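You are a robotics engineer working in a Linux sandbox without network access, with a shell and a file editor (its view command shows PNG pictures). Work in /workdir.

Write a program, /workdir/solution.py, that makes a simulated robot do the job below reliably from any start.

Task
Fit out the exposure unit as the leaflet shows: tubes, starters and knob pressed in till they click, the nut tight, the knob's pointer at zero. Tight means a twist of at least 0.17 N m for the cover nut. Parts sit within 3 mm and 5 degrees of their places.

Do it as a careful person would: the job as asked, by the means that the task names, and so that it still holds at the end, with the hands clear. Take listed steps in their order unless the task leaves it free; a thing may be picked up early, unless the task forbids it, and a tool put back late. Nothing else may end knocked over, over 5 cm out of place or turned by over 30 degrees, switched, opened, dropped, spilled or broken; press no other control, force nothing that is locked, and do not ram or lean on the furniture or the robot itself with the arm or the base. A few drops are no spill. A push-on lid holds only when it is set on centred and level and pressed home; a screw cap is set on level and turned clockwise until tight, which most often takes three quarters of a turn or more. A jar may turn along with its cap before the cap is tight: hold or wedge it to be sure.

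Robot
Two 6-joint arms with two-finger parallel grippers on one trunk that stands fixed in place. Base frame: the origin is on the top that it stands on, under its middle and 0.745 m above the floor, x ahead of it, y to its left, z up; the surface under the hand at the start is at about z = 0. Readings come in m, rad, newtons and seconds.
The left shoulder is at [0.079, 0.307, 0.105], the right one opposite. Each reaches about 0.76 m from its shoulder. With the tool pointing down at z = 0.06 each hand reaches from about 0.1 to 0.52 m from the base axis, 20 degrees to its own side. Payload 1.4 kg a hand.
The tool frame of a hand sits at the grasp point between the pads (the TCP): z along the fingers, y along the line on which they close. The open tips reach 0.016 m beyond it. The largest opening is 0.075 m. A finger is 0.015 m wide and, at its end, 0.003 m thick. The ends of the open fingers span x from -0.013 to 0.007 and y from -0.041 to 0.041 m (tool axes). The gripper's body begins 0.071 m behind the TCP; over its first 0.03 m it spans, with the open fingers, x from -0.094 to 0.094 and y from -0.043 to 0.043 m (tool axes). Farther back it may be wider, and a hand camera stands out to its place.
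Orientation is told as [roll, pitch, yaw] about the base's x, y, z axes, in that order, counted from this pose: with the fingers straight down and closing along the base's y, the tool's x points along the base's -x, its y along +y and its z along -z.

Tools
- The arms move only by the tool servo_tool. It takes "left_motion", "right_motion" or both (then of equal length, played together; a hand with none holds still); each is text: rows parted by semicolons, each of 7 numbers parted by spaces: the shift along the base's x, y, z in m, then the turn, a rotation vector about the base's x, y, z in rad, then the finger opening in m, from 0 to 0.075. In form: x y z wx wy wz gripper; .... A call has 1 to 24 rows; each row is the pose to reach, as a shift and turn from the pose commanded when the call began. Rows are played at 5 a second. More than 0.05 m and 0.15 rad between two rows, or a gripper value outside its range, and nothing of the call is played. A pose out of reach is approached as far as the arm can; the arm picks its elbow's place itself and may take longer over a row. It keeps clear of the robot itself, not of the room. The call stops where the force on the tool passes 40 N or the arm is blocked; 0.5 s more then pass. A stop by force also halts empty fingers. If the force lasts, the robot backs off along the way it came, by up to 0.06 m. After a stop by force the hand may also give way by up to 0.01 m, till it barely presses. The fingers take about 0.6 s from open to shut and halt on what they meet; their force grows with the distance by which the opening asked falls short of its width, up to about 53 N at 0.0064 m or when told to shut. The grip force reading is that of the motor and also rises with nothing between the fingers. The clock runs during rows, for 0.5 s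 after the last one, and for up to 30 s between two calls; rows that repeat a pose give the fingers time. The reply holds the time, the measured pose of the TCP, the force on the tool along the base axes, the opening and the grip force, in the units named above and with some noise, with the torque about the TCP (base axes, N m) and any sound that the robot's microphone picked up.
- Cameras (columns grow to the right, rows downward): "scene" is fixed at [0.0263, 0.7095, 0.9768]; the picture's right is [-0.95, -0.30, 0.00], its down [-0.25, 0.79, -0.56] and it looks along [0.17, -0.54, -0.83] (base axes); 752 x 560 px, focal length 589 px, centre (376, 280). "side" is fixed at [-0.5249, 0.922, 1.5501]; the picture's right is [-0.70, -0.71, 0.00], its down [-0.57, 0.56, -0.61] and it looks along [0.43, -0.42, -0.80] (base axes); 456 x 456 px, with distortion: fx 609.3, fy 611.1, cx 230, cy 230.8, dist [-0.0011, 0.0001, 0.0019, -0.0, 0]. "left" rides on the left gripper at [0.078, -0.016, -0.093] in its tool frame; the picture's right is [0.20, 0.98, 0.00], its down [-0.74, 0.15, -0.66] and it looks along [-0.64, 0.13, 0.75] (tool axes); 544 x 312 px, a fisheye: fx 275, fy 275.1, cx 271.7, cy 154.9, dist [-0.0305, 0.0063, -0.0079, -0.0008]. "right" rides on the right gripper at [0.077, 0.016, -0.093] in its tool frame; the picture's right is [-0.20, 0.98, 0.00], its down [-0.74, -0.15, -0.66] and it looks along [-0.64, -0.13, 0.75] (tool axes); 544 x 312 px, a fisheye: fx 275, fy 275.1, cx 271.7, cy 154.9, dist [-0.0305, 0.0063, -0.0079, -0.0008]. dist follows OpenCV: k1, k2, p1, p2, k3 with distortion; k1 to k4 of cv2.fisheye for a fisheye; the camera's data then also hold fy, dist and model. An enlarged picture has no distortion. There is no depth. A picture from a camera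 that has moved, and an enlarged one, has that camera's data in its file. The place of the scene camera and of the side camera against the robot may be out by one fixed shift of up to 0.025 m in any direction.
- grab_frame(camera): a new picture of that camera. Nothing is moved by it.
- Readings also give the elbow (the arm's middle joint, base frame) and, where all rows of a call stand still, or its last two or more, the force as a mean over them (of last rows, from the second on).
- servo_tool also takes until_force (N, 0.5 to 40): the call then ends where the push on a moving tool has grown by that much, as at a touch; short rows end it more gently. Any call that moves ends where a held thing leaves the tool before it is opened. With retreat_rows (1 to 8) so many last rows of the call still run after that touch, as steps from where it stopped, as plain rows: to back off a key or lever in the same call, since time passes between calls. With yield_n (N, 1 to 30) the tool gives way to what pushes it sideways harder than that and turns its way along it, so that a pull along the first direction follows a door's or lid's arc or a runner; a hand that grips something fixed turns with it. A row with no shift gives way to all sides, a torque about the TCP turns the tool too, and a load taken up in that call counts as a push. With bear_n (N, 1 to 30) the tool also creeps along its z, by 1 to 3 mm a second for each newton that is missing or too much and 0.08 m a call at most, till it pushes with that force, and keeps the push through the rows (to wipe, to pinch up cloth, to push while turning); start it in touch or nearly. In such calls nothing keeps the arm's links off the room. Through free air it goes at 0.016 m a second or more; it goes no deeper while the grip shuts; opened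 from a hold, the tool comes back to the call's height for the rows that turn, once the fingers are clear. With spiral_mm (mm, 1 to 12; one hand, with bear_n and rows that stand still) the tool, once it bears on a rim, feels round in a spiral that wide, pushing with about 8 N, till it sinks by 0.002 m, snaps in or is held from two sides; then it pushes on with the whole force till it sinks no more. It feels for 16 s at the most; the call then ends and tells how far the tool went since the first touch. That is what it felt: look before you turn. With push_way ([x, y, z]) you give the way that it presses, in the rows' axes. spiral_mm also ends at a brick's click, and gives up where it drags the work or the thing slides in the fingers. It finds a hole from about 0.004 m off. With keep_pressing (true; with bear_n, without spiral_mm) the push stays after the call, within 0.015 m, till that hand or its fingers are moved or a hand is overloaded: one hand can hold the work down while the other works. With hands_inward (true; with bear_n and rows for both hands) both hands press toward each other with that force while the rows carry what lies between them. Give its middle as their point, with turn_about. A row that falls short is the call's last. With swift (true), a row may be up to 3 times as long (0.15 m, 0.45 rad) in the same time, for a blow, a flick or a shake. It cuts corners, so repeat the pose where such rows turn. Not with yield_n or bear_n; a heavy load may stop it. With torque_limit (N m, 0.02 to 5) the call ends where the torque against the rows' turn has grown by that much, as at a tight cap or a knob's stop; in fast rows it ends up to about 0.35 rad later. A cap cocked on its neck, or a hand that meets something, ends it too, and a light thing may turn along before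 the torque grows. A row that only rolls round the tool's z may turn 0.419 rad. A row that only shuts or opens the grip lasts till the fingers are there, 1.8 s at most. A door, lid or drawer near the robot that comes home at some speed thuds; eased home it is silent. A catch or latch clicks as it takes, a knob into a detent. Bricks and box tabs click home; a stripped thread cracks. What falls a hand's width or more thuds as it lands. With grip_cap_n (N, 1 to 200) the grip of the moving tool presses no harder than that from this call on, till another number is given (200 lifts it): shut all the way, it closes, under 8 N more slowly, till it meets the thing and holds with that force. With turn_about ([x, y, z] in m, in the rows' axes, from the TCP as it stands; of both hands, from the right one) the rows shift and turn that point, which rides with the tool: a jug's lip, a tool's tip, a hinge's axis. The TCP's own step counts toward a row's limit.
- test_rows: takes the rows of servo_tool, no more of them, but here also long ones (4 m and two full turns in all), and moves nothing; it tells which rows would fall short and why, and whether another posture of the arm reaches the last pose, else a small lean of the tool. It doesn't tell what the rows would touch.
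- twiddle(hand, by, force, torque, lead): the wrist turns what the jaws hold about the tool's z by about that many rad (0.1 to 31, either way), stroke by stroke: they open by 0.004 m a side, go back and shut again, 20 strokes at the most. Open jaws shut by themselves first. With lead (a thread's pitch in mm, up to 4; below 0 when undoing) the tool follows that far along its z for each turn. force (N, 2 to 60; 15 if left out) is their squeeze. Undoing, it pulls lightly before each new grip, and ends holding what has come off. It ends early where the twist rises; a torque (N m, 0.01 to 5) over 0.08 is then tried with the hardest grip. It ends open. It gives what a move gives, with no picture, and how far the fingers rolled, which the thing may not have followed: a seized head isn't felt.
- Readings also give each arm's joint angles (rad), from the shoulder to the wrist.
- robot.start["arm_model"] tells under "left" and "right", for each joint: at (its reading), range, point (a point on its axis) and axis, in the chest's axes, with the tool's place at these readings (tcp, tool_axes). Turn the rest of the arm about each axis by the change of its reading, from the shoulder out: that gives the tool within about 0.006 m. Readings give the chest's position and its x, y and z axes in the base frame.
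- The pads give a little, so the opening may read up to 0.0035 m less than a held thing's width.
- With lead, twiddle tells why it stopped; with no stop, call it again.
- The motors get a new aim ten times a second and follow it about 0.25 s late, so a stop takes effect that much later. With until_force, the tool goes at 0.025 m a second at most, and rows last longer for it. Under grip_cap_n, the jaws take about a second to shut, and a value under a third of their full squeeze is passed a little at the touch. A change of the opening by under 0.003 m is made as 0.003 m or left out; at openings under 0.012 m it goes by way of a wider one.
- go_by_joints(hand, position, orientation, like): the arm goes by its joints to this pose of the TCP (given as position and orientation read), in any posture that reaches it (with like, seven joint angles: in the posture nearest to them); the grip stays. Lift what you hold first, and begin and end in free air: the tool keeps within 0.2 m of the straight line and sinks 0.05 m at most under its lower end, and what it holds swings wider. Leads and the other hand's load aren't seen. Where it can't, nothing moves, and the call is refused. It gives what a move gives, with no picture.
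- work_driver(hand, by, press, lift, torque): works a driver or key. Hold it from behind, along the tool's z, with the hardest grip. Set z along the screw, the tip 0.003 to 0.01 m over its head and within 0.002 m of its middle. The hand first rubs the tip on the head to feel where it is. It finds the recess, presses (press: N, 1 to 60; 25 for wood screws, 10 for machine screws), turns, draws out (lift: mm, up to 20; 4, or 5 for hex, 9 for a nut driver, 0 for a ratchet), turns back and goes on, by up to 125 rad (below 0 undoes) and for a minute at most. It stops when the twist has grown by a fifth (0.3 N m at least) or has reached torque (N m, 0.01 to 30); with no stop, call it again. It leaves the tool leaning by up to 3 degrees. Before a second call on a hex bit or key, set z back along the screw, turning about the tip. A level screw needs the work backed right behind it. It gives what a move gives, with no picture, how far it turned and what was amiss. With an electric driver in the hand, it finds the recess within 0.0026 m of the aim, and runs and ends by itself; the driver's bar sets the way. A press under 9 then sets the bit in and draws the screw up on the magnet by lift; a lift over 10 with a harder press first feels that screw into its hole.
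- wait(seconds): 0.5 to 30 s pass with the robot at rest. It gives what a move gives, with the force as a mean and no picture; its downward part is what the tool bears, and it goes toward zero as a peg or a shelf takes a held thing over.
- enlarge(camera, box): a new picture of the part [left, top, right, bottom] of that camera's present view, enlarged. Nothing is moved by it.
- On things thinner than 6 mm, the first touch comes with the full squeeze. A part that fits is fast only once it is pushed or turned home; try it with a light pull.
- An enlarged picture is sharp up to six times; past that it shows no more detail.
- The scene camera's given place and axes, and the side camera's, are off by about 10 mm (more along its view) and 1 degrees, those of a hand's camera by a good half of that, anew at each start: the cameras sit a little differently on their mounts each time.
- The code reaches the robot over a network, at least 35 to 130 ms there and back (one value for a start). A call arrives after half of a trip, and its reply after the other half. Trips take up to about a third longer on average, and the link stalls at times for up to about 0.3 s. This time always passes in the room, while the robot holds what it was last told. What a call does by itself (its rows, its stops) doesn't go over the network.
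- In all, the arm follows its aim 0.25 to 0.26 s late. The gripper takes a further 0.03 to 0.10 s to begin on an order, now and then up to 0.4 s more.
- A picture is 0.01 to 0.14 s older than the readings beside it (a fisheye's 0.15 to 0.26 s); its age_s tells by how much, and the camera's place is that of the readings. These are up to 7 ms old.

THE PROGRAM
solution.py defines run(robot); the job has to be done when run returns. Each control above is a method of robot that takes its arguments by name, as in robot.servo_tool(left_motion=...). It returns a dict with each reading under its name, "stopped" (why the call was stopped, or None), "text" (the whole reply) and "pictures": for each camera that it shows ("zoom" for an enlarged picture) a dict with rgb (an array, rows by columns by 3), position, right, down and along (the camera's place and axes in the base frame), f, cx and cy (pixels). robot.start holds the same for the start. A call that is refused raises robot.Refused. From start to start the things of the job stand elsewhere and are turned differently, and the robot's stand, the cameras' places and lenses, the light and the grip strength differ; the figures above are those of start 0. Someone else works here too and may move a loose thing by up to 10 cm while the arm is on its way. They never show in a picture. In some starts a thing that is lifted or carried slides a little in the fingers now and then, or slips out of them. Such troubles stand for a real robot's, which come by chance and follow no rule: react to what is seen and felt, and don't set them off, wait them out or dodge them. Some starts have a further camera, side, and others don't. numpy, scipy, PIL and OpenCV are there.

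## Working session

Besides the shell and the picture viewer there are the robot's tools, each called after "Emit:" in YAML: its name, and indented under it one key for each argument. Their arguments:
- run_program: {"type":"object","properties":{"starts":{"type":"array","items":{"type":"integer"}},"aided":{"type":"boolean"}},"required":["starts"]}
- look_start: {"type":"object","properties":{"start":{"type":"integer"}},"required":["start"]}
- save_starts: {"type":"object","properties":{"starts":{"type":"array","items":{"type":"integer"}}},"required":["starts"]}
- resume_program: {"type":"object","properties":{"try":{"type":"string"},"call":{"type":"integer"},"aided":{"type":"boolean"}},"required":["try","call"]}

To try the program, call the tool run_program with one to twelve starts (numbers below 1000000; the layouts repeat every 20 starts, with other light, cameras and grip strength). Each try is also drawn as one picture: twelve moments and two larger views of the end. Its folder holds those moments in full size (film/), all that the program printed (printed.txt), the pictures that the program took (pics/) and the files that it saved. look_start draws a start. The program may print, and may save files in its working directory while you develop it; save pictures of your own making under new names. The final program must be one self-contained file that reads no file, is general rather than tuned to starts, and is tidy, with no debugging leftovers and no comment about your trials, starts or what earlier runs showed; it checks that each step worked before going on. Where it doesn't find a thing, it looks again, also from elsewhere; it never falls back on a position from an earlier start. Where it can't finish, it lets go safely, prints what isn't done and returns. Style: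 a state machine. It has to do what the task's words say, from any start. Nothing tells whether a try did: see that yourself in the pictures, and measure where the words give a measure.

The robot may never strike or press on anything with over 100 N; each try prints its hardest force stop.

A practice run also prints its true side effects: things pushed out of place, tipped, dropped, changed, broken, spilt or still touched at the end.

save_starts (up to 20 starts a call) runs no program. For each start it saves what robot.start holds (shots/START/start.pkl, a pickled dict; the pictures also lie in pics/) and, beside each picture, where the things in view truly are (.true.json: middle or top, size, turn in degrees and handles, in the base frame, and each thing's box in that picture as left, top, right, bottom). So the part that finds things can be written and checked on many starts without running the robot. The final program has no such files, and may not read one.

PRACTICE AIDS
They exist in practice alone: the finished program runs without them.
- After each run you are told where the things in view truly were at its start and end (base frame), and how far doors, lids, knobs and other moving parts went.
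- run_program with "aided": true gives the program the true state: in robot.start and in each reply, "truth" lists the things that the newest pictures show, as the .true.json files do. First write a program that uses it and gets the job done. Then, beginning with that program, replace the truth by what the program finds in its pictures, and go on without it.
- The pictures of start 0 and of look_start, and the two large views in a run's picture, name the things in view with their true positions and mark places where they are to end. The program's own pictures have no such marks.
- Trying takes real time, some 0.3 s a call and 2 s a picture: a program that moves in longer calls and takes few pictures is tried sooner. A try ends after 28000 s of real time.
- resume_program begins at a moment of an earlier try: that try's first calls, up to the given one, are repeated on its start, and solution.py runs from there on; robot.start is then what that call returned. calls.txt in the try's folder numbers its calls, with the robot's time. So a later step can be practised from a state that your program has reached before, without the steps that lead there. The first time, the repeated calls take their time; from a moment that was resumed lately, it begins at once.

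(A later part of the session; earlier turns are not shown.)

```bash
cd /workdir; cat src/a_base.py src/b_vision.py
```

```text
import itertools
import re

import cv2
import numpy as np
from scipy import ndimage
from scipy.spatial.transform import Rotation

# ---------------------------------------------------------------- rigid motions

DEG = np.pi / 180
EX, EY, EZ = np.eye(3)
DOWN = np.diag([-1.0, 1.0, -1.0])
norm = np.linalg.norm


def rot(v):
    return cv2.Rodrigues(np.asarray(v, float))[0]


def rotvec(R):
    return Rotation.from_matrix(R).as_rotvec()


def unit(v):
    return v / (norm(v, axis=-1, keepdims=True) + 1e-12)


def wrap(angle, period=2 * np.pi):
    return (angle + period / 2) % period - period / 2


def pose(p=(0, 0, 0), R=None, yaw=0.0):
    T = np.eye(4)
    T[:3, :3] = rot(EZ * yaw) if R is None else R
    T[:3, 3] = p
    return T


def inv(T):
    return np.linalg.inv(T)


def apply(T, P):
    return np.asarray(P, float) @ T[:3, :3].T + T[:3, 3]


def apply_all(poses, P):
    return P @ np.swapaxes(poses[:, :3, :3], 1, 2) + poses[:, None, :3, 3]


def raised(T, height):
    return pose(EZ * height) @ T


def moved(T, shift=(0, 0, 0), turn=(0, 0, 0)):
    """T shifted, and turned about its own origin, along the axes of the outer frame."""
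    return pose(T[:3, 3] + shift, rot(turn) @ T[:3, :3])


def spins(count):
    return np.array([pose(yaw=2 * np.pi * k / count) for k in range(count)])


def combine(A, B):
    return (A[:, None] @ B[None]).reshape(-1, 4, 4)


def gap(A, B):
    """The shift and turn that take pose B to pose A."""
    return np.r_[A[:3, 3] - B[:3, 3], rotvec(A[:3, :3] @ B[:3, :3].T)]


def yaw_of(T):
    return np.arctan2(T[1, 0], T[0, 0])


def squared_up(R):
    u, _, v = np.linalg.svd(R)
    return u @ v


def turn_onto(a, b):
    """The shortest rotation that takes direction a to direction b."""
    axis = np.cross(a, b)
    return rot(unit(axis) * np.arctan2(norm(axis), a @ b))


def spread(shift, turn, R=np.eye(3)):
    """Covariance of a pose from its deviations (m, degrees) along the axes R."""
    S = np.r_[np.broadcast_to(shift, 3), np.broadcast_to(turn, 3) * DEG]
    B = np.kron(np.eye(2), R)
    return B @ np.diag(S ** 2) @ B.T


def lever(arm):
    """Maps a shift and turn at one point to those of a point that lies `arm` from it."""
    B = np.eye(6)
    B[:3, 3:] = np.cross(np.eye(3), arm).T
    return B


# ---------------------------------------------------------------- pictures and model fitting

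GROUND, BLUE, WHITE, BLACK, STEEL, GREEN, RED, BRASS, VIOLET, HAND = range(10)
PAINT = np.array([(150, 138, 118), (65, 90, 125), (235, 230, 222), (50, 50, 50), (150, 148, 145), (45, 140, 75),
                  (205, 40, 40), (175, 125, 25), (180, 165, 220), (50, 50, 50)], float)
CHANNELS = np.array([[1 / 3, 1 / 3, 1 / 3], [-1, 0, 1], [-0.6, 1.2, -0.6]])


class View:
    """A picture with its camera. `T` is the camera's pose as far as it is known."""

    def __init__(self, picture, gains=1.0):
        self.rgb = np.minimum(np.asarray(picture["rgb"]) * gains + 0.5, 255).astype(np.uint8)
        axes = np.array([picture["right"], picture["down"], picture["along"]], float).T
        self.T = pose(picture["position"], squared_up(axes))
        self.f = np.array([picture["f"], picture.get("fy", picture["f"])], float)
        self.c = np.array([picture["cx"], picture["cy"]], float) - 0.5
        self.k = np.array(picture["dist"], float) if picture.get("model") == "fisheye" else None
        self.size = np.array(self.rgb.shape[1::-1])
        self.channels = (self.rgb.astype(np.float32) @ CHANNELS.T).astype(np.float32)
        self.cover, self.slopes = [], {}
        self.open = np.ones(self.rgb.shape[:2], bool)

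    def bend(self, angle):
        return angle * (1 + sum(k * angle ** (2 * i + 2) for i, k in enumerate(self.k)))

    def project(self, P):
        X = (P - self.T[:3, 3]) @ self.T[:3, :3]
        if self.k is None:
            return X[..., :2] / np.maximum(X[..., 2:], 1e-4) * self.f + self.c
        r = norm(X[..., :2], axis=-1, keepdims=True) + 1e-12
        return X[..., :2] / r * self.bend(np.minimum(np.arctan2(r, X[..., 2:]), 1.4)) * self.f + self.c

    def rays(self, uv):
        m = (np.asarray(uv, float) - self.c) / self.f
        if self.k is not None:
            r = norm(m, axis=-1, keepdims=True) + 1e-12
            angles = np.linspace(0, 1.4, 200)
            m = m / r * np.tan(np.interp(r, self.bend(angles), angles))
        return unit(np.concatenate([m, np.ones_like(m[..., :1])], -1)) @ self.T[:3, :3].T

    def on_level(self, uv, z):
        """Where the rays through these pixels meet the level plane at height z."""
        d = self.rays(uv)
        return self.T[:3, 3] + d * ((z - self.T[2, 3]) / np.minimum(d[..., 2:], -1e-3))

    def inside(self, uv, margin=3):
        ok = np.all((uv >= margin) & (uv <= self.size - 1 - margin), axis=-1)
        if self.k is not None:
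            ok &= norm((uv - self.c) / self.f, axis=-1) < 0.98
        return ok

    def pixels(self, uv):
        """The rows and columns of the pixels nearest to uv."""
        u, v = np.moveaxis(np.clip(np.rint(uv), 0, self.size - 1).astype(int), -1, 0)
        return v, u

    def lattice(self, step):
        return np.mgrid[0:self.size[1]:step, 0:self.size[0]:step].transpose(1, 2, 0)[..., ::-1].astype(float)

    def levelled(self, cell):
        """The same picture as a camera at this place would take it looking straight down, a pixel for each cell."""
        half = int(1.4 * self.T[2, 3] / cell)
        top = View({"rgb": np.zeros((2 * half, 2 * half, 3), np.uint8), "position": self.T[:3, 3], "right": -EY,
                    "down": -EX, "along": -EZ, "f": self.T[2, 3] / cell, "cx": half, "cy": half})
        uv = self.project(top.on_level(top.lattice(1), 0)).astype(np.float32)
        top.channels = cv2.remap(cv2.GaussianBlur(self.channels, (0, 0), 0.8), uv, None, cv2.INTER_LINEAR)
        top.open = self.inside(uv, 6) & self.open[self.pixels(uv)]
        return top

    def blank_out(self, bodies):
        """Marks the pixels that show these bodies or the hand as of no use."""
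        uv = self.lattice(3)
        free = np.isinf(cast([*bodies, *self.cover], self.T[:3, 3], self.rays(uv).reshape(-1, 3))[0])
        free = ndimage.binary_erosion(free.reshape(uv.shape[:2]) & self.inside(uv, 0), border_value=1)
        self.open = np.kron(free, np.ones((3, 3), bool))[:self.size[1], :self.size[0]]

    def painted(self):
        """For each paint, which pixels could have it."""
        r, g, b = np.log(cv2.GaussianBlur(self.rgb, (0, 0), 0.7) + 8.0).transpose(2, 0, 1)
        red, blue, light = r - g, b - g, np.exp(g - np.percentile(g, 85))
        grey = (np.abs(red + 0.02) < 0.08) & (np.abs(blue - 0.025) < 0.11)
        soft = cv2.GaussianBlur(self.rgb.astype(np.float32), (0, 0), 0.9)
        lead = soft[..., 1:2] - soft + 128
        greener = np.minimum(lead - cv2.medianBlur(np.clip(lead, 0, 255).astype(np.uint8), 25), lead - 126)[..., ::2].min(2) > 5
        return {BLUE: (red < -0.08) & (blue > 0.1), WHITE: (red > -0.2) & (red < 0.4) & (np.abs(blue) < 0.17),
                BLACK: grey & (light < 0.75), STEEL: grey | (light > 1.3), GREEN: (red < -0.25) & (blue < -0.08) | greener,
                RED: red > 0.5, VIOLET: (blue > 0.12) & (red > -0.06), BRASS: (blue < -0.3 - red) & (red > -0.05) & (red < 0.45)}

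    def pixel_size(self, p):
        return norm(p - self.T[:3, 3], axis=-1) / self.f[0]

    def slope(self, blur):
        """Colour gradients (rows, columns, direction, channel), scaled to read as the height of a step."""
        if blur not in self.slopes:
            soft = cv2.GaussianBlur(self.channels, (0, 0), blur)
            both = [cv2.Sobel(soft, cv2.CV_32F, dx, 1 - dx, ksize=1) for dx in (1, 0)]
            self.slopes = {blur: np.stack(both, 2) * (1.25 * blur)}
        return self.slopes[blur]


def box(x0, x1, y0, y1, z0, z1, paint):
    return wedge(z0, (x0, x1, y0, y1), z1, (x0, x1, y0, y1), paint)


def wedge(z0, section0, z1, section1, paint):
    """The block between two level rectangles (x0, x1, y0, y1): its eight corners and its paint."""
    levels = sorted([(z0, section0), (z1, section1)])
    return [(x, y, z) for z, s in levels for x in sorted(s[:2]) for y in sorted(s[2:])], paint


class Shape:
    """A rigid model made of blocks and of rounds along z (x, y, radius, bore, z0, z1, paint)."""

    FACES = np.array([(0, 1, 2), (4, 6, 5), (0, 4, 1), (2, 3, 6), (0, 2, 4), (1, 5, 3)])
    EDGES = np.array([(a, a | bit) for a in range(8) for bit in (1, 2, 4) if not a & bit])

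    def __init__(self, blocks=(), rounds=()):
        self.corners = np.array([corners for corners, _ in blocks], float).reshape(-1, 8, 3)
        self.paints = np.array([paint for _, paint in blocks], int)
        self.rounds = np.array(rounds, float).reshape(-1, 7)
        a, b, c = (self.corners[:, self.FACES[:, k]] for k in range(3))
        self.normals = unit(np.cross(b - a, c - a))
        self.offsets = (self.normals * a).sum(2)
        self.points = self.edges(np.zeros(3), lambda at: np.full(len(at), 0.004))[0]
        self.lo, self.hi = self.points.min(0), self.points.max(0)
        ring = spins(12)[:, :3, 0]
        self.pieces = [*self.corners, *[np.vstack([(x, y, z) + r * ring for z in zs]) for x, y, r, _, *zs, _ in self.rounds]]

    def contains(self, P, margin):
        """Which of the points lie in the shape grown by the margin."""
        x, y, r, _, z0, z1, _ = self.rounds.T
        in_block = (np.einsum("...i,kfi->...kf", P, self.normals) < self.offsets + margin).all(-1).any(-1)
        X, Y, Z = np.moveaxis(P[..., None], -2, 0)
        return in_block | ((np.hypot(X - x, Y - y) < r + margin) & (Z > z0 - margin) & (Z < z1 + margin)).any(-1)

    @staticmethod
    def passing(eye, d, centres, radii):
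        """The pairs of a ray and a ball that it passes through."""
        to = centres - eye
        return np.nonzero((to ** 2).sum(1) - (d @ to.T) ** 2 < radii ** 2)

    def block_hits(self, eye, d):
        centres = self.corners.mean(1)
        ray, k = self.passing(eye, d, centres, norm(self.corners - centres[:, None], axis=2).max(1))
        rate = np.einsum("pfi,pi->pf", self.normals[k], d[ray])
        t = (self.offsets - self.normals @ eye)[k] / np.where(rate == 0, 1e-12, rate)
        enter = np.where(rate < 0, t, -np.inf)
        hit = enter.max(1) <= np.where(rate < 0, np.inf, t).min(1)
        ray, k, enter = ray[hit], k[hit], enter[hit]
        yield ray, enter.max(1), self.paints[k], self.normals[k, enter.argmax(1)]

    def round_hits(self, eye, d):
        x, y, r, _, z0, z1, _ = self.rounds.T
        ray, k = self.passing(eye, d, np.c_[x, y, (z0 + z1) / 2], np.hypot(r, (z1 - z0) / 2))
        x, y, r, bore, z0, z1, paint = self.rounds[k].T
        flat, rise, e = d[ray] * (1, 1, 0), d[ray, 2] + 1e-12, np.c_[eye[0] - x, eye[1] - y, 0 * x]
        a, b = (flat ** 2).sum(1) + 1e-12, (flat * e).sum(1)
        for radius, side in ((r, 1), (bore, -1)):
            root = b * b - a * ((e * e).sum(1) - radius ** 2)
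            t = (-b - side * np.sqrt(np.abs(root))) / a
            hit = (root > 0) & (eye[2] + t * rise > z0) & (eye[2] + t * rise < z1)
            yield ray[hit], t[hit], paint[hit], side * unit(e + t[:, None] * flat)[hit]
        t = (np.where(rise < 0, z1, z0) - eye[2]) / rise
        off = norm(e + t[:, None] * flat, axis=1)
        hit = (off < r) & (off >= bore)
        yield ray[hit], t[hit], paint[hit], -np.sign(rise[hit])[:, None] * EZ

    def hits(self, eye, d):
        """All that the rays d from eye meet: the ray's number, depth, paint and surface normal."""
        if len(self.corners):
            yield from self.block_hits(eye, d)
        if len(self.rounds):
            yield from self.round_hits(eye, d)

    def edges(self, eye, step):
        """Points and directions on all that may show as an edge from eye; step(points) gives their spacing."""
        lines, P, D = [self.corners[:, self.EDGES].reshape(-1, 2, 3)], [], []
        for x, y, r, bore, z0, z1, _ in self.rounds:
            for radius, z in itertools.product((r, bore)[:1 + (bore > 0)], (z0, z1)):
                count = np.clip(2 * np.pi * radius / step(np.array([[x, y, z]]))[0], 8, 48)
                a = np.linspace(0, 2 * np.pi, int(count), endpoint=False)
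                P.append(np.c_[x + radius * np.cos(a), y + radius * np.sin(a), np.full(len(a), z)])
                D.append(np.c_[-np.sin(a), np.cos(a), 0 * a])
            e = eye[:2] - (x, y)
            for side in (-1, 1):
                a = np.arctan2(e[1], e[0]) + side * np.arccos(r / max(norm(e), r))
                lines.append([[(x + r * np.cos(a), y + r * np.sin(a), z) for z in (z0, z1)]])
        start, end = np.concatenate(lines).transpose(1, 0, 2)
        counts = np.minimum(np.rint(norm(end - start, axis=1) / step((start + end) / 2)), 90).astype(int)
        line = np.repeat(np.arange(len(counts)), counts)
        share = (np.arange(len(line)) - (counts.cumsum() - counts)[line] + 0.5) / counts[line]
        P.append(start[line] + share[:, None] * (end - start)[line])
        D.append(unit(end - start)[line])
        return np.vstack(P), np.vstack(D)


def cast(bodies, eye, d):
    """Depth, paint and surface normal of what the rays d from eye meet first among the (shape, pose) pairs."""
    depth, paint, normal = np.full(len(d), np.inf), np.zeros(len(d), int), np.tile(EZ, (len(d), 1))
    for shape, T in bodies:
        for ray, t, colour, n in shape.hits(apply(inv(T), eye), d @ T[:3, :3]):
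            nearer = np.flatnonzero((t > 0) & (t < depth[ray]))
            k = nearer[np.argsort(-t[nearer])]
            depth[ray[k]], paint[ray[k]], normal[ray[k]] = t[k], colour[k], n[k] @ T[:3, :3].T
    return depth, paint, normal


class Outline:
    """The edge points of a shape that a view shows, with the change of colour to expect across each."""

    def __init__(self, view, shape, T, others=(), spacing=7, clip=True):
        eye = view.T[:3, 3]
        P, D = shape.edges(apply(inv(T), eye), lambda at: spacing * view.pixel_size(apply(T, at)))
        W = apply(T, P)
        uv = view.project(W)
        along = (view.project(W + 1e-4 * D @ T[:3, :3].T) - uv) / 1e-4
        reach = norm(W - eye, axis=1)
        keep = ((W - eye) @ view.T[:3, 2] > 0.02) & (norm(along, axis=1) * reach > 0.25 * view.f[0])
        self.total = int(keep.sum())
        if clip:
            keep &= view.inside(uv)
        P, uv, reach, n = P[keep], uv[keep], reach[keep], unit(along[keep]) @ [[0, 1], [-1, 0]]
        bodies = [(shape, T), *others, *view.cover]
        pixel, rays = reach / view.f[0], [view.rays(uv + s * n) for s in (-0.3, 0.3)]
        (ta, pa, na), (tb, pb, nb) = (cast(bodies, eye, d) for d in rays)
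        behind = (np.minimum([ta, tb], 9) - reach) / pixel
        touch = (np.abs(behind * (np.array(rays) * [na, nb]).sum(2)) < 1) & (np.abs(behind) < 25)
        seen = touch.any(0) & (touch | (behind > -2.5)).all(0) & (pa != HAND) & (pb != HAND)
        keep = seen & ((pa != pb) | ((na * nb).sum(1) < 0.6) | (~touch & (behind > 10)).any(0))
        _, first = np.unique(np.round(P * 5000), axis=0, return_index=True)
        keep &= np.isin(np.arange(len(P)), first)
        self.view, self.P, self.n = view, P[keep], n[keep]
        pa, pb, na, nb = pa[keep], pb[keep], na[keep], nb[keep]
        a, b = (PAINT[p] * (0.55 + 0.45 * np.maximum(m[:, 2:], 0)) @ CHANNELS.T for p, m in ((pa, na), (pb, nb)))
        change = b - a
        vague = ((pa == GROUND) | (pb == GROUND)) & (pa != BLACK) & (pb != BLACK)
        change[vague, 0] *= 0.25
        shiny = (pa == STEEL) | (pb == STEEL) | vague & ((pa == WHITE) | (pb == WHITE))
        self.signed = (norm(change, axis=1) > 28) & ~shiny & ((pa != pb) | (pa == WHITE))
        self.change = unit(change)
        self.weight = np.where(self.signed, 1.0, 0.6)

    def response(self, step):
        """How much the colour steps (points, ..., channel) look like each point's edge, from 0 to 1."""
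        extra = (slice(None),) + (None,) * (step.ndim - 2)
        size = np.where(self.signed[extra], np.maximum((step * self.change[extra]).sum(-1), 0), norm(step, axis=-1))
        return size ** 2 / (size ** 2 + np.where(self.signed, 22.0, 14.0)[extra] ** 2), size

    def score(self, T, shifts, blur):
        """The mean response with the shape at T moved by each of the shifts."""
        uv = self.view.project(apply(T, self.P)[:, None] + shifts[None])
        pixels = self.view.pixels(uv)
        slope = self.view.slope(blur)[pixels]
        step = slope[:, :, 0] * self.n[:, :1, None] + slope[:, :, 1] * self.n[:, 1:, None]
        good = np.where(self.view.inside(uv) & self.view.open[pixels], self.response(step)[0], 0.25)
        return self.weight @ good / max(self.weight.sum(), 8)

    def candidates(self, T, width):
        """Edges found across each point within `width` pixels: their offsets and strengths."""
        uv = self.view.project(apply(T, self.P))
        s = np.arange(-width - 2.0, width + 2.1, 0.5)
        across = uv[:, None] + s[None, :, None] * self.n[:, None]
        tangent = (self.n @ [[0, -1], [1, 0]])[:, None]
        colour = sum(cv2.remap(self.view.channels, (across + t * tangent).astype(np.float32), None, cv2.INTER_LINEAR,
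                               borderMode=cv2.BORDER_REPLICATE) for t in (-2, -1, 0, 1, 2)) / 5
        good, size = self.response(ndimage.gaussian_filter1d(colour, 1.6, axis=1, order=1) * 6.0)
        left, middle, right = size[:, :-2], size[:, 1:-1], size[:, 2:]
        peak = (middle > left) & (middle >= right)
        offset = s[1:-1] + 0.25 * (left - right) / np.where(peak, left - 2 * middle + right, -1e9)
        return offset, np.where(peak, good[:, 1:-1], 0)

    def jacobian(self, T):
        W = apply(T, self.P)
        uv = self.view.project(W)
        push = np.stack([((self.view.project(W + 1e-5 * e) - uv) * self.n).sum(1) / 1e-5 for e in np.eye(3)], 1)
        return np.c_[push, np.cross(W - T[:3, 3], push)]


class Fit:
    """A shape's pose refined on the edges in some views, from a guess T with covariance `prior`."""

    def __init__(self, views, shape, T, prior, others=(), widths=(12, 6, 3, 1.5, 1), spacing=7, centre=None):
        belief = np.linalg.inv(prior + 1e-12 * np.eye(6))
        centre = T if centre is None else centre
        self.T, self.cov, self.support, self.points = T, prior, 0.0, 0
        for width in widths:
            outlines = [o for o in (Outline(v, shape, self.T, others, spacing) for v in views) if len(o.P)]
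            if not outlines:
                self.support, self.points = 0.0, 0
                return
            found = [o.candidates(self.T, int(np.ceil(2.5 * width))) for o in outlines]
            offset, strength = (np.vstack(part) for part in zip(*found))
            J = np.vstack([o.jacobian(self.T) for o in outlines])
            weight = np.concatenate([o.weight for o in outlines])
            drift, step = gap(self.T, centre), np.zeros(6)
            for sigma in width * np.array([1, 1, 0.8, 0.8, 0.6, 0.6]):
                near = strength * np.exp(-0.5 * ((offset - (J @ step)[:, None]) / sigma) ** 2)
                sure = near.sum(1)
                target = (near * offset).sum(1) / (sure + 1e-9)
                w = weight * sure / (sure + 0.25) / (sigma + 0.5) ** 2 * min(1.0, 80 / len(J))
                H = J.T @ (J * w[:, None]) + belief
                step = np.linalg.solve(H, J.T @ (w * target) - belief @ drift)
            self.T, self.cov = moved(self.T, step[:3], step[3:]), np.linalg.inv(H)
            close = strength * np.exp(-0.5 * ((offset - (J @ step)[:, None]) / 1.5) ** 2)
            self.support, self.points = float(weight @ close.max(1) / weight.sum()), len(J)


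def search(view, shape, poses, shifts, blur, others=(), keep=1, spacing=10):
    """The best few of all poses combined with all shifts, each with its score."""
    found = []
    for T in poses:
        outline = Outline(view, shape, T, others, spacing, clip=False)
        if len(outline.P):
            scores = np.concatenate([outline.score(T, part, blur) for part in np.array_split(shifts, 1 + len(shifts) // 800)])
            found.append((scores.max(), moved(T, shifts[scores.argmax()])))
    return sorted(found, key=lambda entry: -entry[0])[:keep]


def grid(reach, step, a=EX, b=EY):
    """Shifts that fill a disc in the plane of a and b."""
    ticks = np.arange(-np.ceil(reach / step), np.ceil(reach / step) + 1) * step
    return np.array([u * a + v * b for u in ticks for v in ticks if np.hypot(u, v) <= reach + step / 2])


def locate(view, shape, T, cov, others=(), tries=14):
    """The best fit of a shape that is expected at T with covariance cov; it searches first if the doubt is wide."""
    P = apply(T, shape.points)
    shown = P[view.inside(view.project(P))]
    middle = (shown if len(shown) else P).mean(0)
    pixel, arm = view.pixel_size(middle), lever(middle - T[:3, 3])[:3]
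    across = view.T[:3, :2].T @ arm
    doubt = np.sqrt(np.linalg.eigvalsh(across @ cov @ across.T).max()) / pixel
    if doubt < 6:
        return Fit([view], shape, T, cov, others, widths=(max(doubt, 3), 3, 1.5, 1))
    steps = np.random.default_rng(1).multivariate_normal(np.zeros(6), cov, tries) * (np.arange(tries) > 0)[:, None]
    steps -= steps @ across.T @ np.linalg.solve(across @ cov @ across.T, across @ cov)
    blur = float(np.clip(np.rint(doubt / 8), 2, 6))
    shifts = grid(2.8 * doubt * pixel, 1.5 * blur * pixel, *view.T[:3, :2].T)
    found = search(view, shape, [moved(T, step[:3], step[3:]) for step in steps], shifts, blur, others, keep=3)
    fits = [Fit([view], shape, start, cov, others, widths=(8, 5, 3, 1.5, 1), centre=T) for _, start in found or [(0, T)]]
    return max(fits, key=lambda fit: fit.support)


def likeness(view, shape, T, others):
    """How far the picture has the shape's paints where the shape should show, and how much of it is in sight."""
    eye, uv = view.T[:3, 3], view.project(apply(T, shape.points))
    uv = np.stack(np.meshgrid(*np.linspace(uv.min(0), uv.max(0), 48).T), -1).reshape(-1, 2)
    rays = view.rays(uv)
    depth, paint, _ = cast([(shape, T)], eye, rays)
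    shown = (depth < cast([*others, *view.cover], eye, rays)[0] + 0.002) & view.inside(uv) & np.isfinite(depth)
    masks, counts = view.painted(), np.bincount(paint[shown], minlength=HAND)
    counts[STEEL] *= counts[STEEL] == counts.sum()
    shares = [masks[p][view.pixels(uv[shown & (paint == p)])].mean() for p in masks if counts[p]]
    weights = [np.sqrt(counts[p]) for p in masks if counts[p]]
    return np.average(shares, weights=weights) if shares else 0.0, shown.sum() / max(np.isfinite(depth).sum(), 1)
```

```bash
cd /workdir; cat src/c_models.py src/d_linkage.py
```

```text
# ---------------------------------------------------------------- the kit and the hand
# The world frame is the unit's: its origin is the unit's middle on the board's top, x points away from the robot.

TABLE = -0.009
FLOOR, RIM, LEDGE = 0.006, 0.055, 0.047
LAMP_BAY, TIMER_BAY = 0.041, -0.122
HOLDERS, SOCKETS = (-0.067, -0.029, 0.029, 0.067), (-0.069, -0.024, 0.024, 0.069)
SIDES = [*[box(s * 0.096, s * 0.1, -0.165, 0.165, 0, RIM, BLUE) for s in (-1, 1)],
         *[box(-0.1, 0.1, s * 0.161, s * 0.165, 0, RIM, BLUE) for s in (-1, 1)], box(-0.096, 0.096, -0.083, -0.079, FLOOR, RIM, BLUE)]


def unit_shape():
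    blocks = [*SIDES, box(-0.1, 0.1, -0.165, 0.165, 0, FLOOR, BLUE),
              box(-0.096, 0.096, -0.079, -0.074, FLOOR, LEDGE, BLUE), box(-0.096, 0.096, 0.156, 0.161, FLOOR, LEDGE, BLUE)]
    for s in (-1, 1):
        blocks.append(box(s * 0.089, s * 0.096, -0.161, -0.083, FLOOR, LEDGE, BLUE))
        mouth, end, back = LAMP_BAY + s * np.array([0.094, 0.1073, 0.112])
        for x in HOLDERS:
            blocks += [box(x - 0.012, x + 0.012, mouth, back, FLOOR, 0.0194, WHITE),
                       box(x - 0.012, x + 0.012, end, back, FLOOR, 0.0318, WHITE)]
            blocks += [box(x + k * 0.0085, x + k * 0.012, mouth, back, FLOOR, 0.0318, WHITE) for k in (-1, 1)]
    rounds = [(0, TIMER_BAY, 0.003, 0, FLOOR, 0.066, STEEL)]
    for x in SOCKETS:
        rounds += [(x, TIMER_BAY, 0.0145, 0.0111, FLOOR, 0.016, WHITE), (x, TIMER_BAY, 0.0111, 0, FLOOR, 0.008, WHITE)]
    return Shape(blocks, rounds)


UNIT = unit_shape()
SHELL = Shape([*SIDES, box(-0.096, 0.096, -0.161, 0.161, 0, LEDGE, HAND)])  # what shows of the unit whatever is in it

TIP, FRONT = 0.016, 0.006
FINGER = [(0, 0.0113, 0, 0.0029), (0.0243, 0.0325, 0.0004, 0.0066), (0.044, 0.0498, 0.0016, 0.013),
          (0.058, 0.07, 0.002, 0.019), (0.066, 0.098, 0.0025, 0.0235), (0.085, 0.098, 0.0025, 0.024)]
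MOUNT = pose((0.0773, -0.016, -0.093), rot((-0.5995, -0.488, 1.3037)))


def hand_shape(opening, shown=0, slack=0.0):
    """The hand in the tool frame, grown by `slack`; the `shown` pieces nearest to the tips count as a model to fit.

    FINGER lists a finger's sections: height over the tip, width, inner face and outer face."""
    blocks = [box(-0.092, 0.012, -0.052, 0.052, -0.095, -0.066, HAND)]
    for side in (-1, 1):
        cuts = [(TIP - h + slack, (FRONT - width - slack, FRONT + h / 60 + slack, side * (opening / 2 + inner - slack),
                                   side * (opening / 2 + outer + slack))) for h, width, inner, outer in FINGER]
        blocks += [wedge(*a, *b, BLACK if k < shown else HAND) for k, (a, b) in enumerate(zip(cuts, cuts[1:]))]
    return Shape(blocks)


def hand_points(opening):
    """Points on the underside of the hand in the tool frame: those of the fingers, and those of the body."""
    h = np.r_[np.arange(0, 0.03, 0.003), np.arange(0.03, 0.07, 0.005)]
    width, inner, outer = (np.interp(h, *np.array(FINGER)[:, [0, k]].T) for k in (1, 2, 3))
    lines = [(0, inner), (1, inner), (0, outer), (0.5, outer), (1, outer)]
    fingers = [np.c_[FRONT - back * width, side * (opening / 2 + y), TIP - h] for back, y in lines for side in (-1, 1)]
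    rail = itertools.product((-0.092, -0.06, -0.025, 0.012), np.linspace(-0.052, 0.052, 9), [-0.068])
    camera = itertools.product((0.066, 0.08), (-0.03, -0.015, 0, 0.015, 0.03), [-0.076])
    behind = itertools.product([0.094], (-0.03, -0.015, 0, 0.015, 0.03), [-0.092])
    return np.vstack(fingers), np.array([*rail, *camera, *behind, (0.03, 0, -0.1), (0.05, 0, -0.095)])


def grips(points, closing, approach, tilts, depth):
    """Tool poses that pinch at the points, with the tips `depth` past them, tilted about the closing direction."""
    poses = []
    for point, y, tilt in itertools.product(points, (np.array(closing), -np.array(closing)), tilts):
        z = rot(y * tilt * DEG) @ approach
        poses.append(pose(point + z * (depth - TIP), np.c_[np.cross(y, z), y, z]))
    return np.array(poses)


class Kind:
    """A kind of part: its model, where it can be gripped, and where and how it goes into the unit.

    turns: the motions that leave the part as it is. mark: the paint by which a small part is spotted.
    Heights over the seat: from `lift` it comes straight down, at `entry` it first meets the unit, under `home` it is
    in, and at `drop` it is let go. guides: the rims that it has to pass (height, direction, dip, leeway).
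    A part without guides is a round fit: a peg, or else it has a bore that goes over a pin."""

    def __init__(self, name, shape, grips, turns, seats, lift, entry, home, drop=0.0, guides=(), peg=False, clicks=False,
                 lean=35, weight=0.2, mark=None):
        self.name, self.shape, self.turns, self.seats = name, shape, turns, seats
        self.lift, self.entry, self.home, self.drop = lift, entry, home, drop
        self.guides, self.peg, self.clicks, self.lean = guides, peg, clicks, lean * DEG
        self.weight, self.mark, self.round = weight, mark, len(turns) > 2
        self.radius = norm(shape.points, axis=1).max()
        self.cloud = shape.points[np.unique(np.round(shape.points / min(self.radius / 4, 0.008)), axis=0, return_index=True)[1]]
        if weight > 1:
            underside = np.mgrid[shape.lo[0]:shape.hi[0]:0.018, shape.lo[1]:shape.hi[1]:0.018, shape.lo[2]:0:1]
            self.cloud = np.vstack([self.cloud, underside.reshape(3, -1).T])
        free = [(G, width) for width, poses in grips for G in poses
                if not shape.contains(apply(G, np.vstack(hand_points(width + 0.004))), 0.0005).any()]
        self.grips, self.widths = (np.array(column) for column in zip(*free))

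    def nearest(self, T, other):
        """Of the poses that look just like T, the one nearest to the other."""
        T = min(T @ self.turns, key=lambda turned: norm(turned[:3, 2 * self.round:3] - other[:3, 2 * self.round:3]))
        return pose(T[:3, 3], turn_onto(other[:3, 2], T[:3, 2]) @ other[:3, :3]) if self.round else T

    def lies_in(self, T, seat):
        """Whether a part at T has entered the seat, though it may not be home."""
        off = gap(T, self.nearest(seat, T))
        return norm(off[:2]) < 0.005 and -0.008 < off[2] < self.home + 0.002 and norm(off[3:5]) < 8 * DEG

    def tidy(self, T):
        """The pose of a round part with its x axis upward, so that its grips come out level."""
        if not self.round or abs(T[2, 2]) > 0.999:
            return T
        y = unit(np.cross(T[:3, 2], EZ))
        return pose(T[:3, 3], np.c_[np.cross(y, T[:3, 2]), y, T[:3, 2]])

    def resting(self, R, x, y, level):
        """The pose with this attitude in which the part just touches the level."""
        return pose((x, y, level - (self.shape.points @ R[2]).min()), R)


TILTS, STEEP = np.arange(-40, 41, 8), np.r_[-np.arange(46, 181, 7), np.arange(46, 181, 7)]
ALONG_Y, LYING = np.c_[EZ, EX, EY], np.c_[EZ, -EY, EX]


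def round_grips(height):
    return np.vstack([grips([EZ * height], EY, -EZ, TILTS, 0.007), grips([EZ * height], EY, -EZ, STEEP, 0.005)])


REFLECTOR = Kind(
    "reflector",
    Shape([box(-0.0945, 0.0945, -0.0925, 0.0925, -0.012, -0.011, STEEL), box(-0.0018, 0.0018, -0.0925, 0.0925, -0.011, 0.0115, STEEL),
           *[box(s * 0.093, s * 0.0945, -0.0925, 0.0925, -0.011, -0.0003, STEEL) for s in (-1, 1)]]),
    [(0.006, grips([(0, y, 0.003) for y in (-0.04, -0.02, 0, 0.02, 0.04)], EX, -EZ, TILTS, 0.009))], spins(2),
    [pose((0, LAMP_BAY, FLOOR + 0.012))], lift=0.07, entry=RIM - FLOOR, home=0.006, weight=1.8,
    guides=[(0.049, EX, 0.0065, 0.003), (0.026, EY, 0.0055, 0.003)])
TUBE = Kind(
    "tube",
    Shape(rounds=[(0, 0, 0.00785, 0, -0.098, 0.098, VIOLET), (0, 0, 0.00785, 0, -0.106, -0.098, STEEL), (0, 0, 0.00785, 0, 0.098, 0.106, STEEL)]),
    [(0.015, grips([EZ * z for z in (-0.048, 0, 0.048)], EY, -EX, TILTS, 0.007))],
    np.array([pose(R=rot(EX * flip) @ rot(EZ * roll)) for flip in (0, np.pi) for roll in (0, -0.15, 0.15)]),
    [pose((x, LAMP_BAY, 0.0277), ALONG_Y) for x in HOLDERS], lift=0.04, entry=0.012, home=0.005, clicks=True,
    guides=[(0.012, EY, 0.0045, 0.005)])
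STARTER = Kind(
    "starter",
    Shape(rounds=[(0, 0, 0.01065, 0, -0.017, 0.0027, WHITE), (0, 0, 0.01065, 0, 0.0027, 0.0096, GREEN), (0, 0, 0.01065, 0, 0.0096, 0.017, WHITE)]),
    [(0.021, round_grips(0.01)), (0.035, grips([EZ * 0], EZ, -EX, TILTS, 0.004))], spins(24),
    [pose((x, TIMER_BAY, 0.0255)) for x in SOCKETS], lift=0.045, entry=0.008, home=0.0045, peg=True, clicks=True, mark=GREEN)
COVER = Kind(
    "timer cover",
    Shape([box(-0.095, 0.095, -0.038, 0.038, -0.013, -0.005, BLACK), box(0.03, 0.08, -0.0043, 0.0043, -0.005, 0.013, BLACK)],
          [(-0.056, 0, 0.0027, 0, -0.005, 0.005, STEEL), (0, 0, 0.0033, 0, -0.005, -0.0049, STEEL)]),
    [(0.0095, grips([(x, 0, 0.005) for x in (0.038, 0.05)], EY, -EZ, TILTS, 0.007))], spins(1),
    [pose((0, TIMER_BAY, LEDGE + 0.013))], lift=0.035, entry=0.019, home=0.004, weight=1.2)
NUT = Kind(
    "nut",
    Shape(rounds=[(0, 0, 0.0118, 0.0033, -0.003, 0.008, BRASS), (0, 0, 0.0075, 0.0033, -0.008, -0.003, BRASS)]),
    [(0.0232, round_grips(0.003)), (0.0164, grips([EZ * 0], EZ, -EX, TILTS, 0.004))], spins(24),
    [pose((0, TIMER_BAY, RIM + 0.008))], lift=0.025, entry=0.011, home=0.008, drop=0.004, lean=25, mark=BRASS)
POINTER, KNOB_BODY = box(0.002, 0.0135, -0.0014, 0.0014, 0.0087, 0.009, WHITE), (0, 0, 0.0148, 0, -0.009, 0.0087, RED)
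KNOB = Kind(
    "knob", Shape([POINTER], [KNOB_BODY]),
    [(0.03, combine(spins(24), grips([EZ * 0.002], EY, -EZ, TILTS, 0.006)[:len(TILTS)]))], spins(1),
    [pose((-0.056, TIMER_BAY, RIM + 0.009))], lift=0.025, entry=0.01, home=0.006, clicks=True, mark=RED)
PANE = Kind(
    "pane",
    Shape([box(s * 0.083, s * 0.095, -0.119, 0.119, -0.009, 0.0087, BLACK) for s in (-1, 1)]
          + [box(-0.083, 0.083, s * 0.107, s * 0.119, -0.009, 0.0087, BLACK) for s in (-1, 1)]),
    [(0.012, combine(spins(2), grips([(*middle + along * np.cross(across, EZ)[:2], 0.003 + abs(tilt) * 7e-5)], across, -EZ, [tilt], 0.006)))
     for middle, across in (((0.089, 0), EX), ((0, 0.113), EY)) for along in (-0.03, 0, 0.03) for tilt in TILTS],
    spins(2), [pose((0, LAMP_BAY, LEDGE + 0.009))], lift=0.03, entry=0.008, home=0.0055, drop=0.004, lean=41, weight=2.0,
    guides=[(0.008, EX + EY, 0.003, 0.003)])
KINDS = (REFLECTOR, TUBE, STARTER, COVER, NUT, KNOB, PANE)

BOARD_EDGES = (-0.195, 0.375, -0.47, 0.47)
BOARD = Shape([box(*BOARD_EDGES, TABLE, 0, GROUND)])
LEAFLET = Shape([box(0.17 + h / 2, 0.37, -0.215, 0.215, 0, h + 0.055, HAND) for h in (0, 0.055, 0.11, 0.165, 0.22)])
WALLS = Shape([box(0.39, 0.5, -0.9, 1, 0, 1, HAND), box(-0.7, 0.5, -0.9, -0.68, 0, 1, HAND)])
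TUBE_REST = Shape([box(-0.18, -0.04, y0, y1, 0, top, BLACK) for y0, y1, top in ((0.255, 0.395, 0.004), (0.255, 0.265, 0.018), (0.385, 0.395, 0.018))])
CRADLE = 0.0113
STAND = Shape([box(0.02, 0.1, y - 0.1, y + 0.1, 0, 0.022, HAND) for y in (-0.3, 0.3)],
              [(0, 0, 0.065, 0, 0, 0.3, HAND), *[(0.06, y, 0.055, 0, 0, 0.16, HAND) for y in (-0.3, 0.3)]])
# ---------------------------------------------------------------- arm geometry

class Linkage:
    """Closed-form kinematics of an arm, for one set of joint angles or for many at once.

    The right arm is the mirror image of the left one. Poses are in the robot's base frame."""

    REACH, UPPER, FORE, WRIST, TOOL = 0.02, 0.264, np.array([-0.06, 0.245]), 0.074, np.array([0.044, 0, 0.1662])

    def __init__(self, model, chest, side):
        self.mirror = np.outer([1, side, 1, 1], [1, side, 1, 1])
        self.foot = (np.array([*model["point"][0][:2], model["point"][1][2]]) + chest) * (1, side, 1)
        self.low, self.high = np.array(model["range"])[[0, 1, 3, 4, 5, 6]].T
        self.side = side

    def frames(self, q):
        """For a left arm: a point on each joint's axis, those axes, and the tool's pose."""
        yaw, shoulder, elbow, wrist, swing, roll = np.moveaxis(np.asarray(q, float)[..., None], -2, 0)
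        out = np.cos(yaw) * EX - np.sin(yaw) * EY
        across = np.cross(EZ, out)

        def pitched(angle):
            return np.cos(angle) * out - np.sin(angle) * EZ, np.sin(angle) * out + np.cos(angle) * EZ

        fore, hand = pitched(shoulder + elbow), pitched(shoulder + elbow + wrist)
        p2 = self.foot + self.REACH * out
        p3 = p2 + self.UPPER * pitched(shoulder)[1]
        p4 = p3 + self.FORE[0] * fore[0] + self.FORE[1] * fore[1]
        p5 = p4 + self.WRIST * hand[1]
        z = np.sin(swing) * hand[1] - np.cos(swing) * across
        x = np.cos(roll) * hand[0] - np.sin(roll) * np.cross(z, hand[0])
        T = np.zeros(z.shape[:-1] + (4, 4))
        T[..., :3, :] = np.stack([x, np.cross(z, x), z, p5 + self.TOOL[0] * x + self.TOOL[2] * z], -1)
        T[..., 3, 3] = 1
        points = np.stack([self.foot + 0 * out, p2, p3, p4, p5, p5], -2)
        return points, np.stack([0 * out - EZ, across, across, across, -hand[0], -z], -2), T

    def forward(self, q):
        return self.frames(q)[2] * self.mirror

    def joints(self, q):
        """The places of the joints and their axes."""
        points, axes, _ = self.frames(q)
        return points * (1, self.side, 1), axes * (self.side, 1, self.side)

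    def inverse(self, T):
        """The joint angles for tool poses T; not a number where a pose is out of reach."""
        T = T * self.mirror
        x, z = T[..., :3, 0], T[..., :3, 2]
        w = T[..., :3, 3] - self.TOOL[0] * x - self.TOOL[2] * z - self.foot
        out = unit(w * (1, 1, 0))
        across = np.cross(EZ, out)
        swing = np.arccos(np.clip(-(z * across).sum(-1), -1, 1))
        pitch = np.arctan2(-(z * out).sum(-1), -z[..., 2]) + np.pi
        rest = np.cos(pitch)[..., None] * out - np.sin(pitch)[..., None] * EZ
        roll = np.arctan2(-(x * np.cross(z, rest)).sum(-1), (x * rest).sum(-1))
        r = (w * out).sum(-1) - self.REACH - self.WRIST * np.sin(pitch)
        h = w[..., 2] - self.WRIST * np.cos(pitch)
        fore = norm(self.FORE)
        cosine = (r * r + h * h - self.UPPER ** 2 - fore ** 2) / (2 * self.UPPER * fore)
        bend = np.arccos(np.where(np.abs(cosine) < 1, cosine, np.nan))
        shoulder = np.arctan2(r, h) - np.arctan2(fore * np.sin(bend), self.UPPER + fore * np.cos(bend))
        elbow = bend - np.arctan2(*self.FORE)
        return np.stack([np.arctan2(-out[..., 1], out[..., 0]), shoulder, elbow, pitch - shoulder - elbow, swing, roll], -1)

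    def room(self, q):
        """How far the joint angles are from their limits and from the stretched elbow."""
        low = np.maximum(self.low, (-2.0, -1.3, 0.55, -1.5, 0.5, -3))
        return np.nan_to_num(np.minimum(q - low, self.high - q).min(-1), nan=-9.0)

    def weight_torques(self, q, force, point, own):
        """The torque about each joint from a share of the arm's own weight and from a vertical force at a point of the tool."""
        points, axes, T = self.frames(q)
        p2, p3, p4, p5 = (points[..., k, :] for k in (1, 2, 3, 4))
        masses = [(1, 1.0, (p2 + p3) / 2), (2, 0.9, (p3 + p4) / 2), (2, 0.45, p4), (3, 0.4, p5), (5, 0.9, p5 + 0.05 * T[..., :3, 2])]
        loads = [(last, -9.8 * kg * own * EZ, at) for last, kg, at in masses] + [(5, force, T[..., :3, :3] @ point + T[..., :3, 3])]
        return sum((axes * np.cross(at[..., None, :] - points, f)).sum(-1) * (np.arange(6) <= last) for last, f, at in loads)
```

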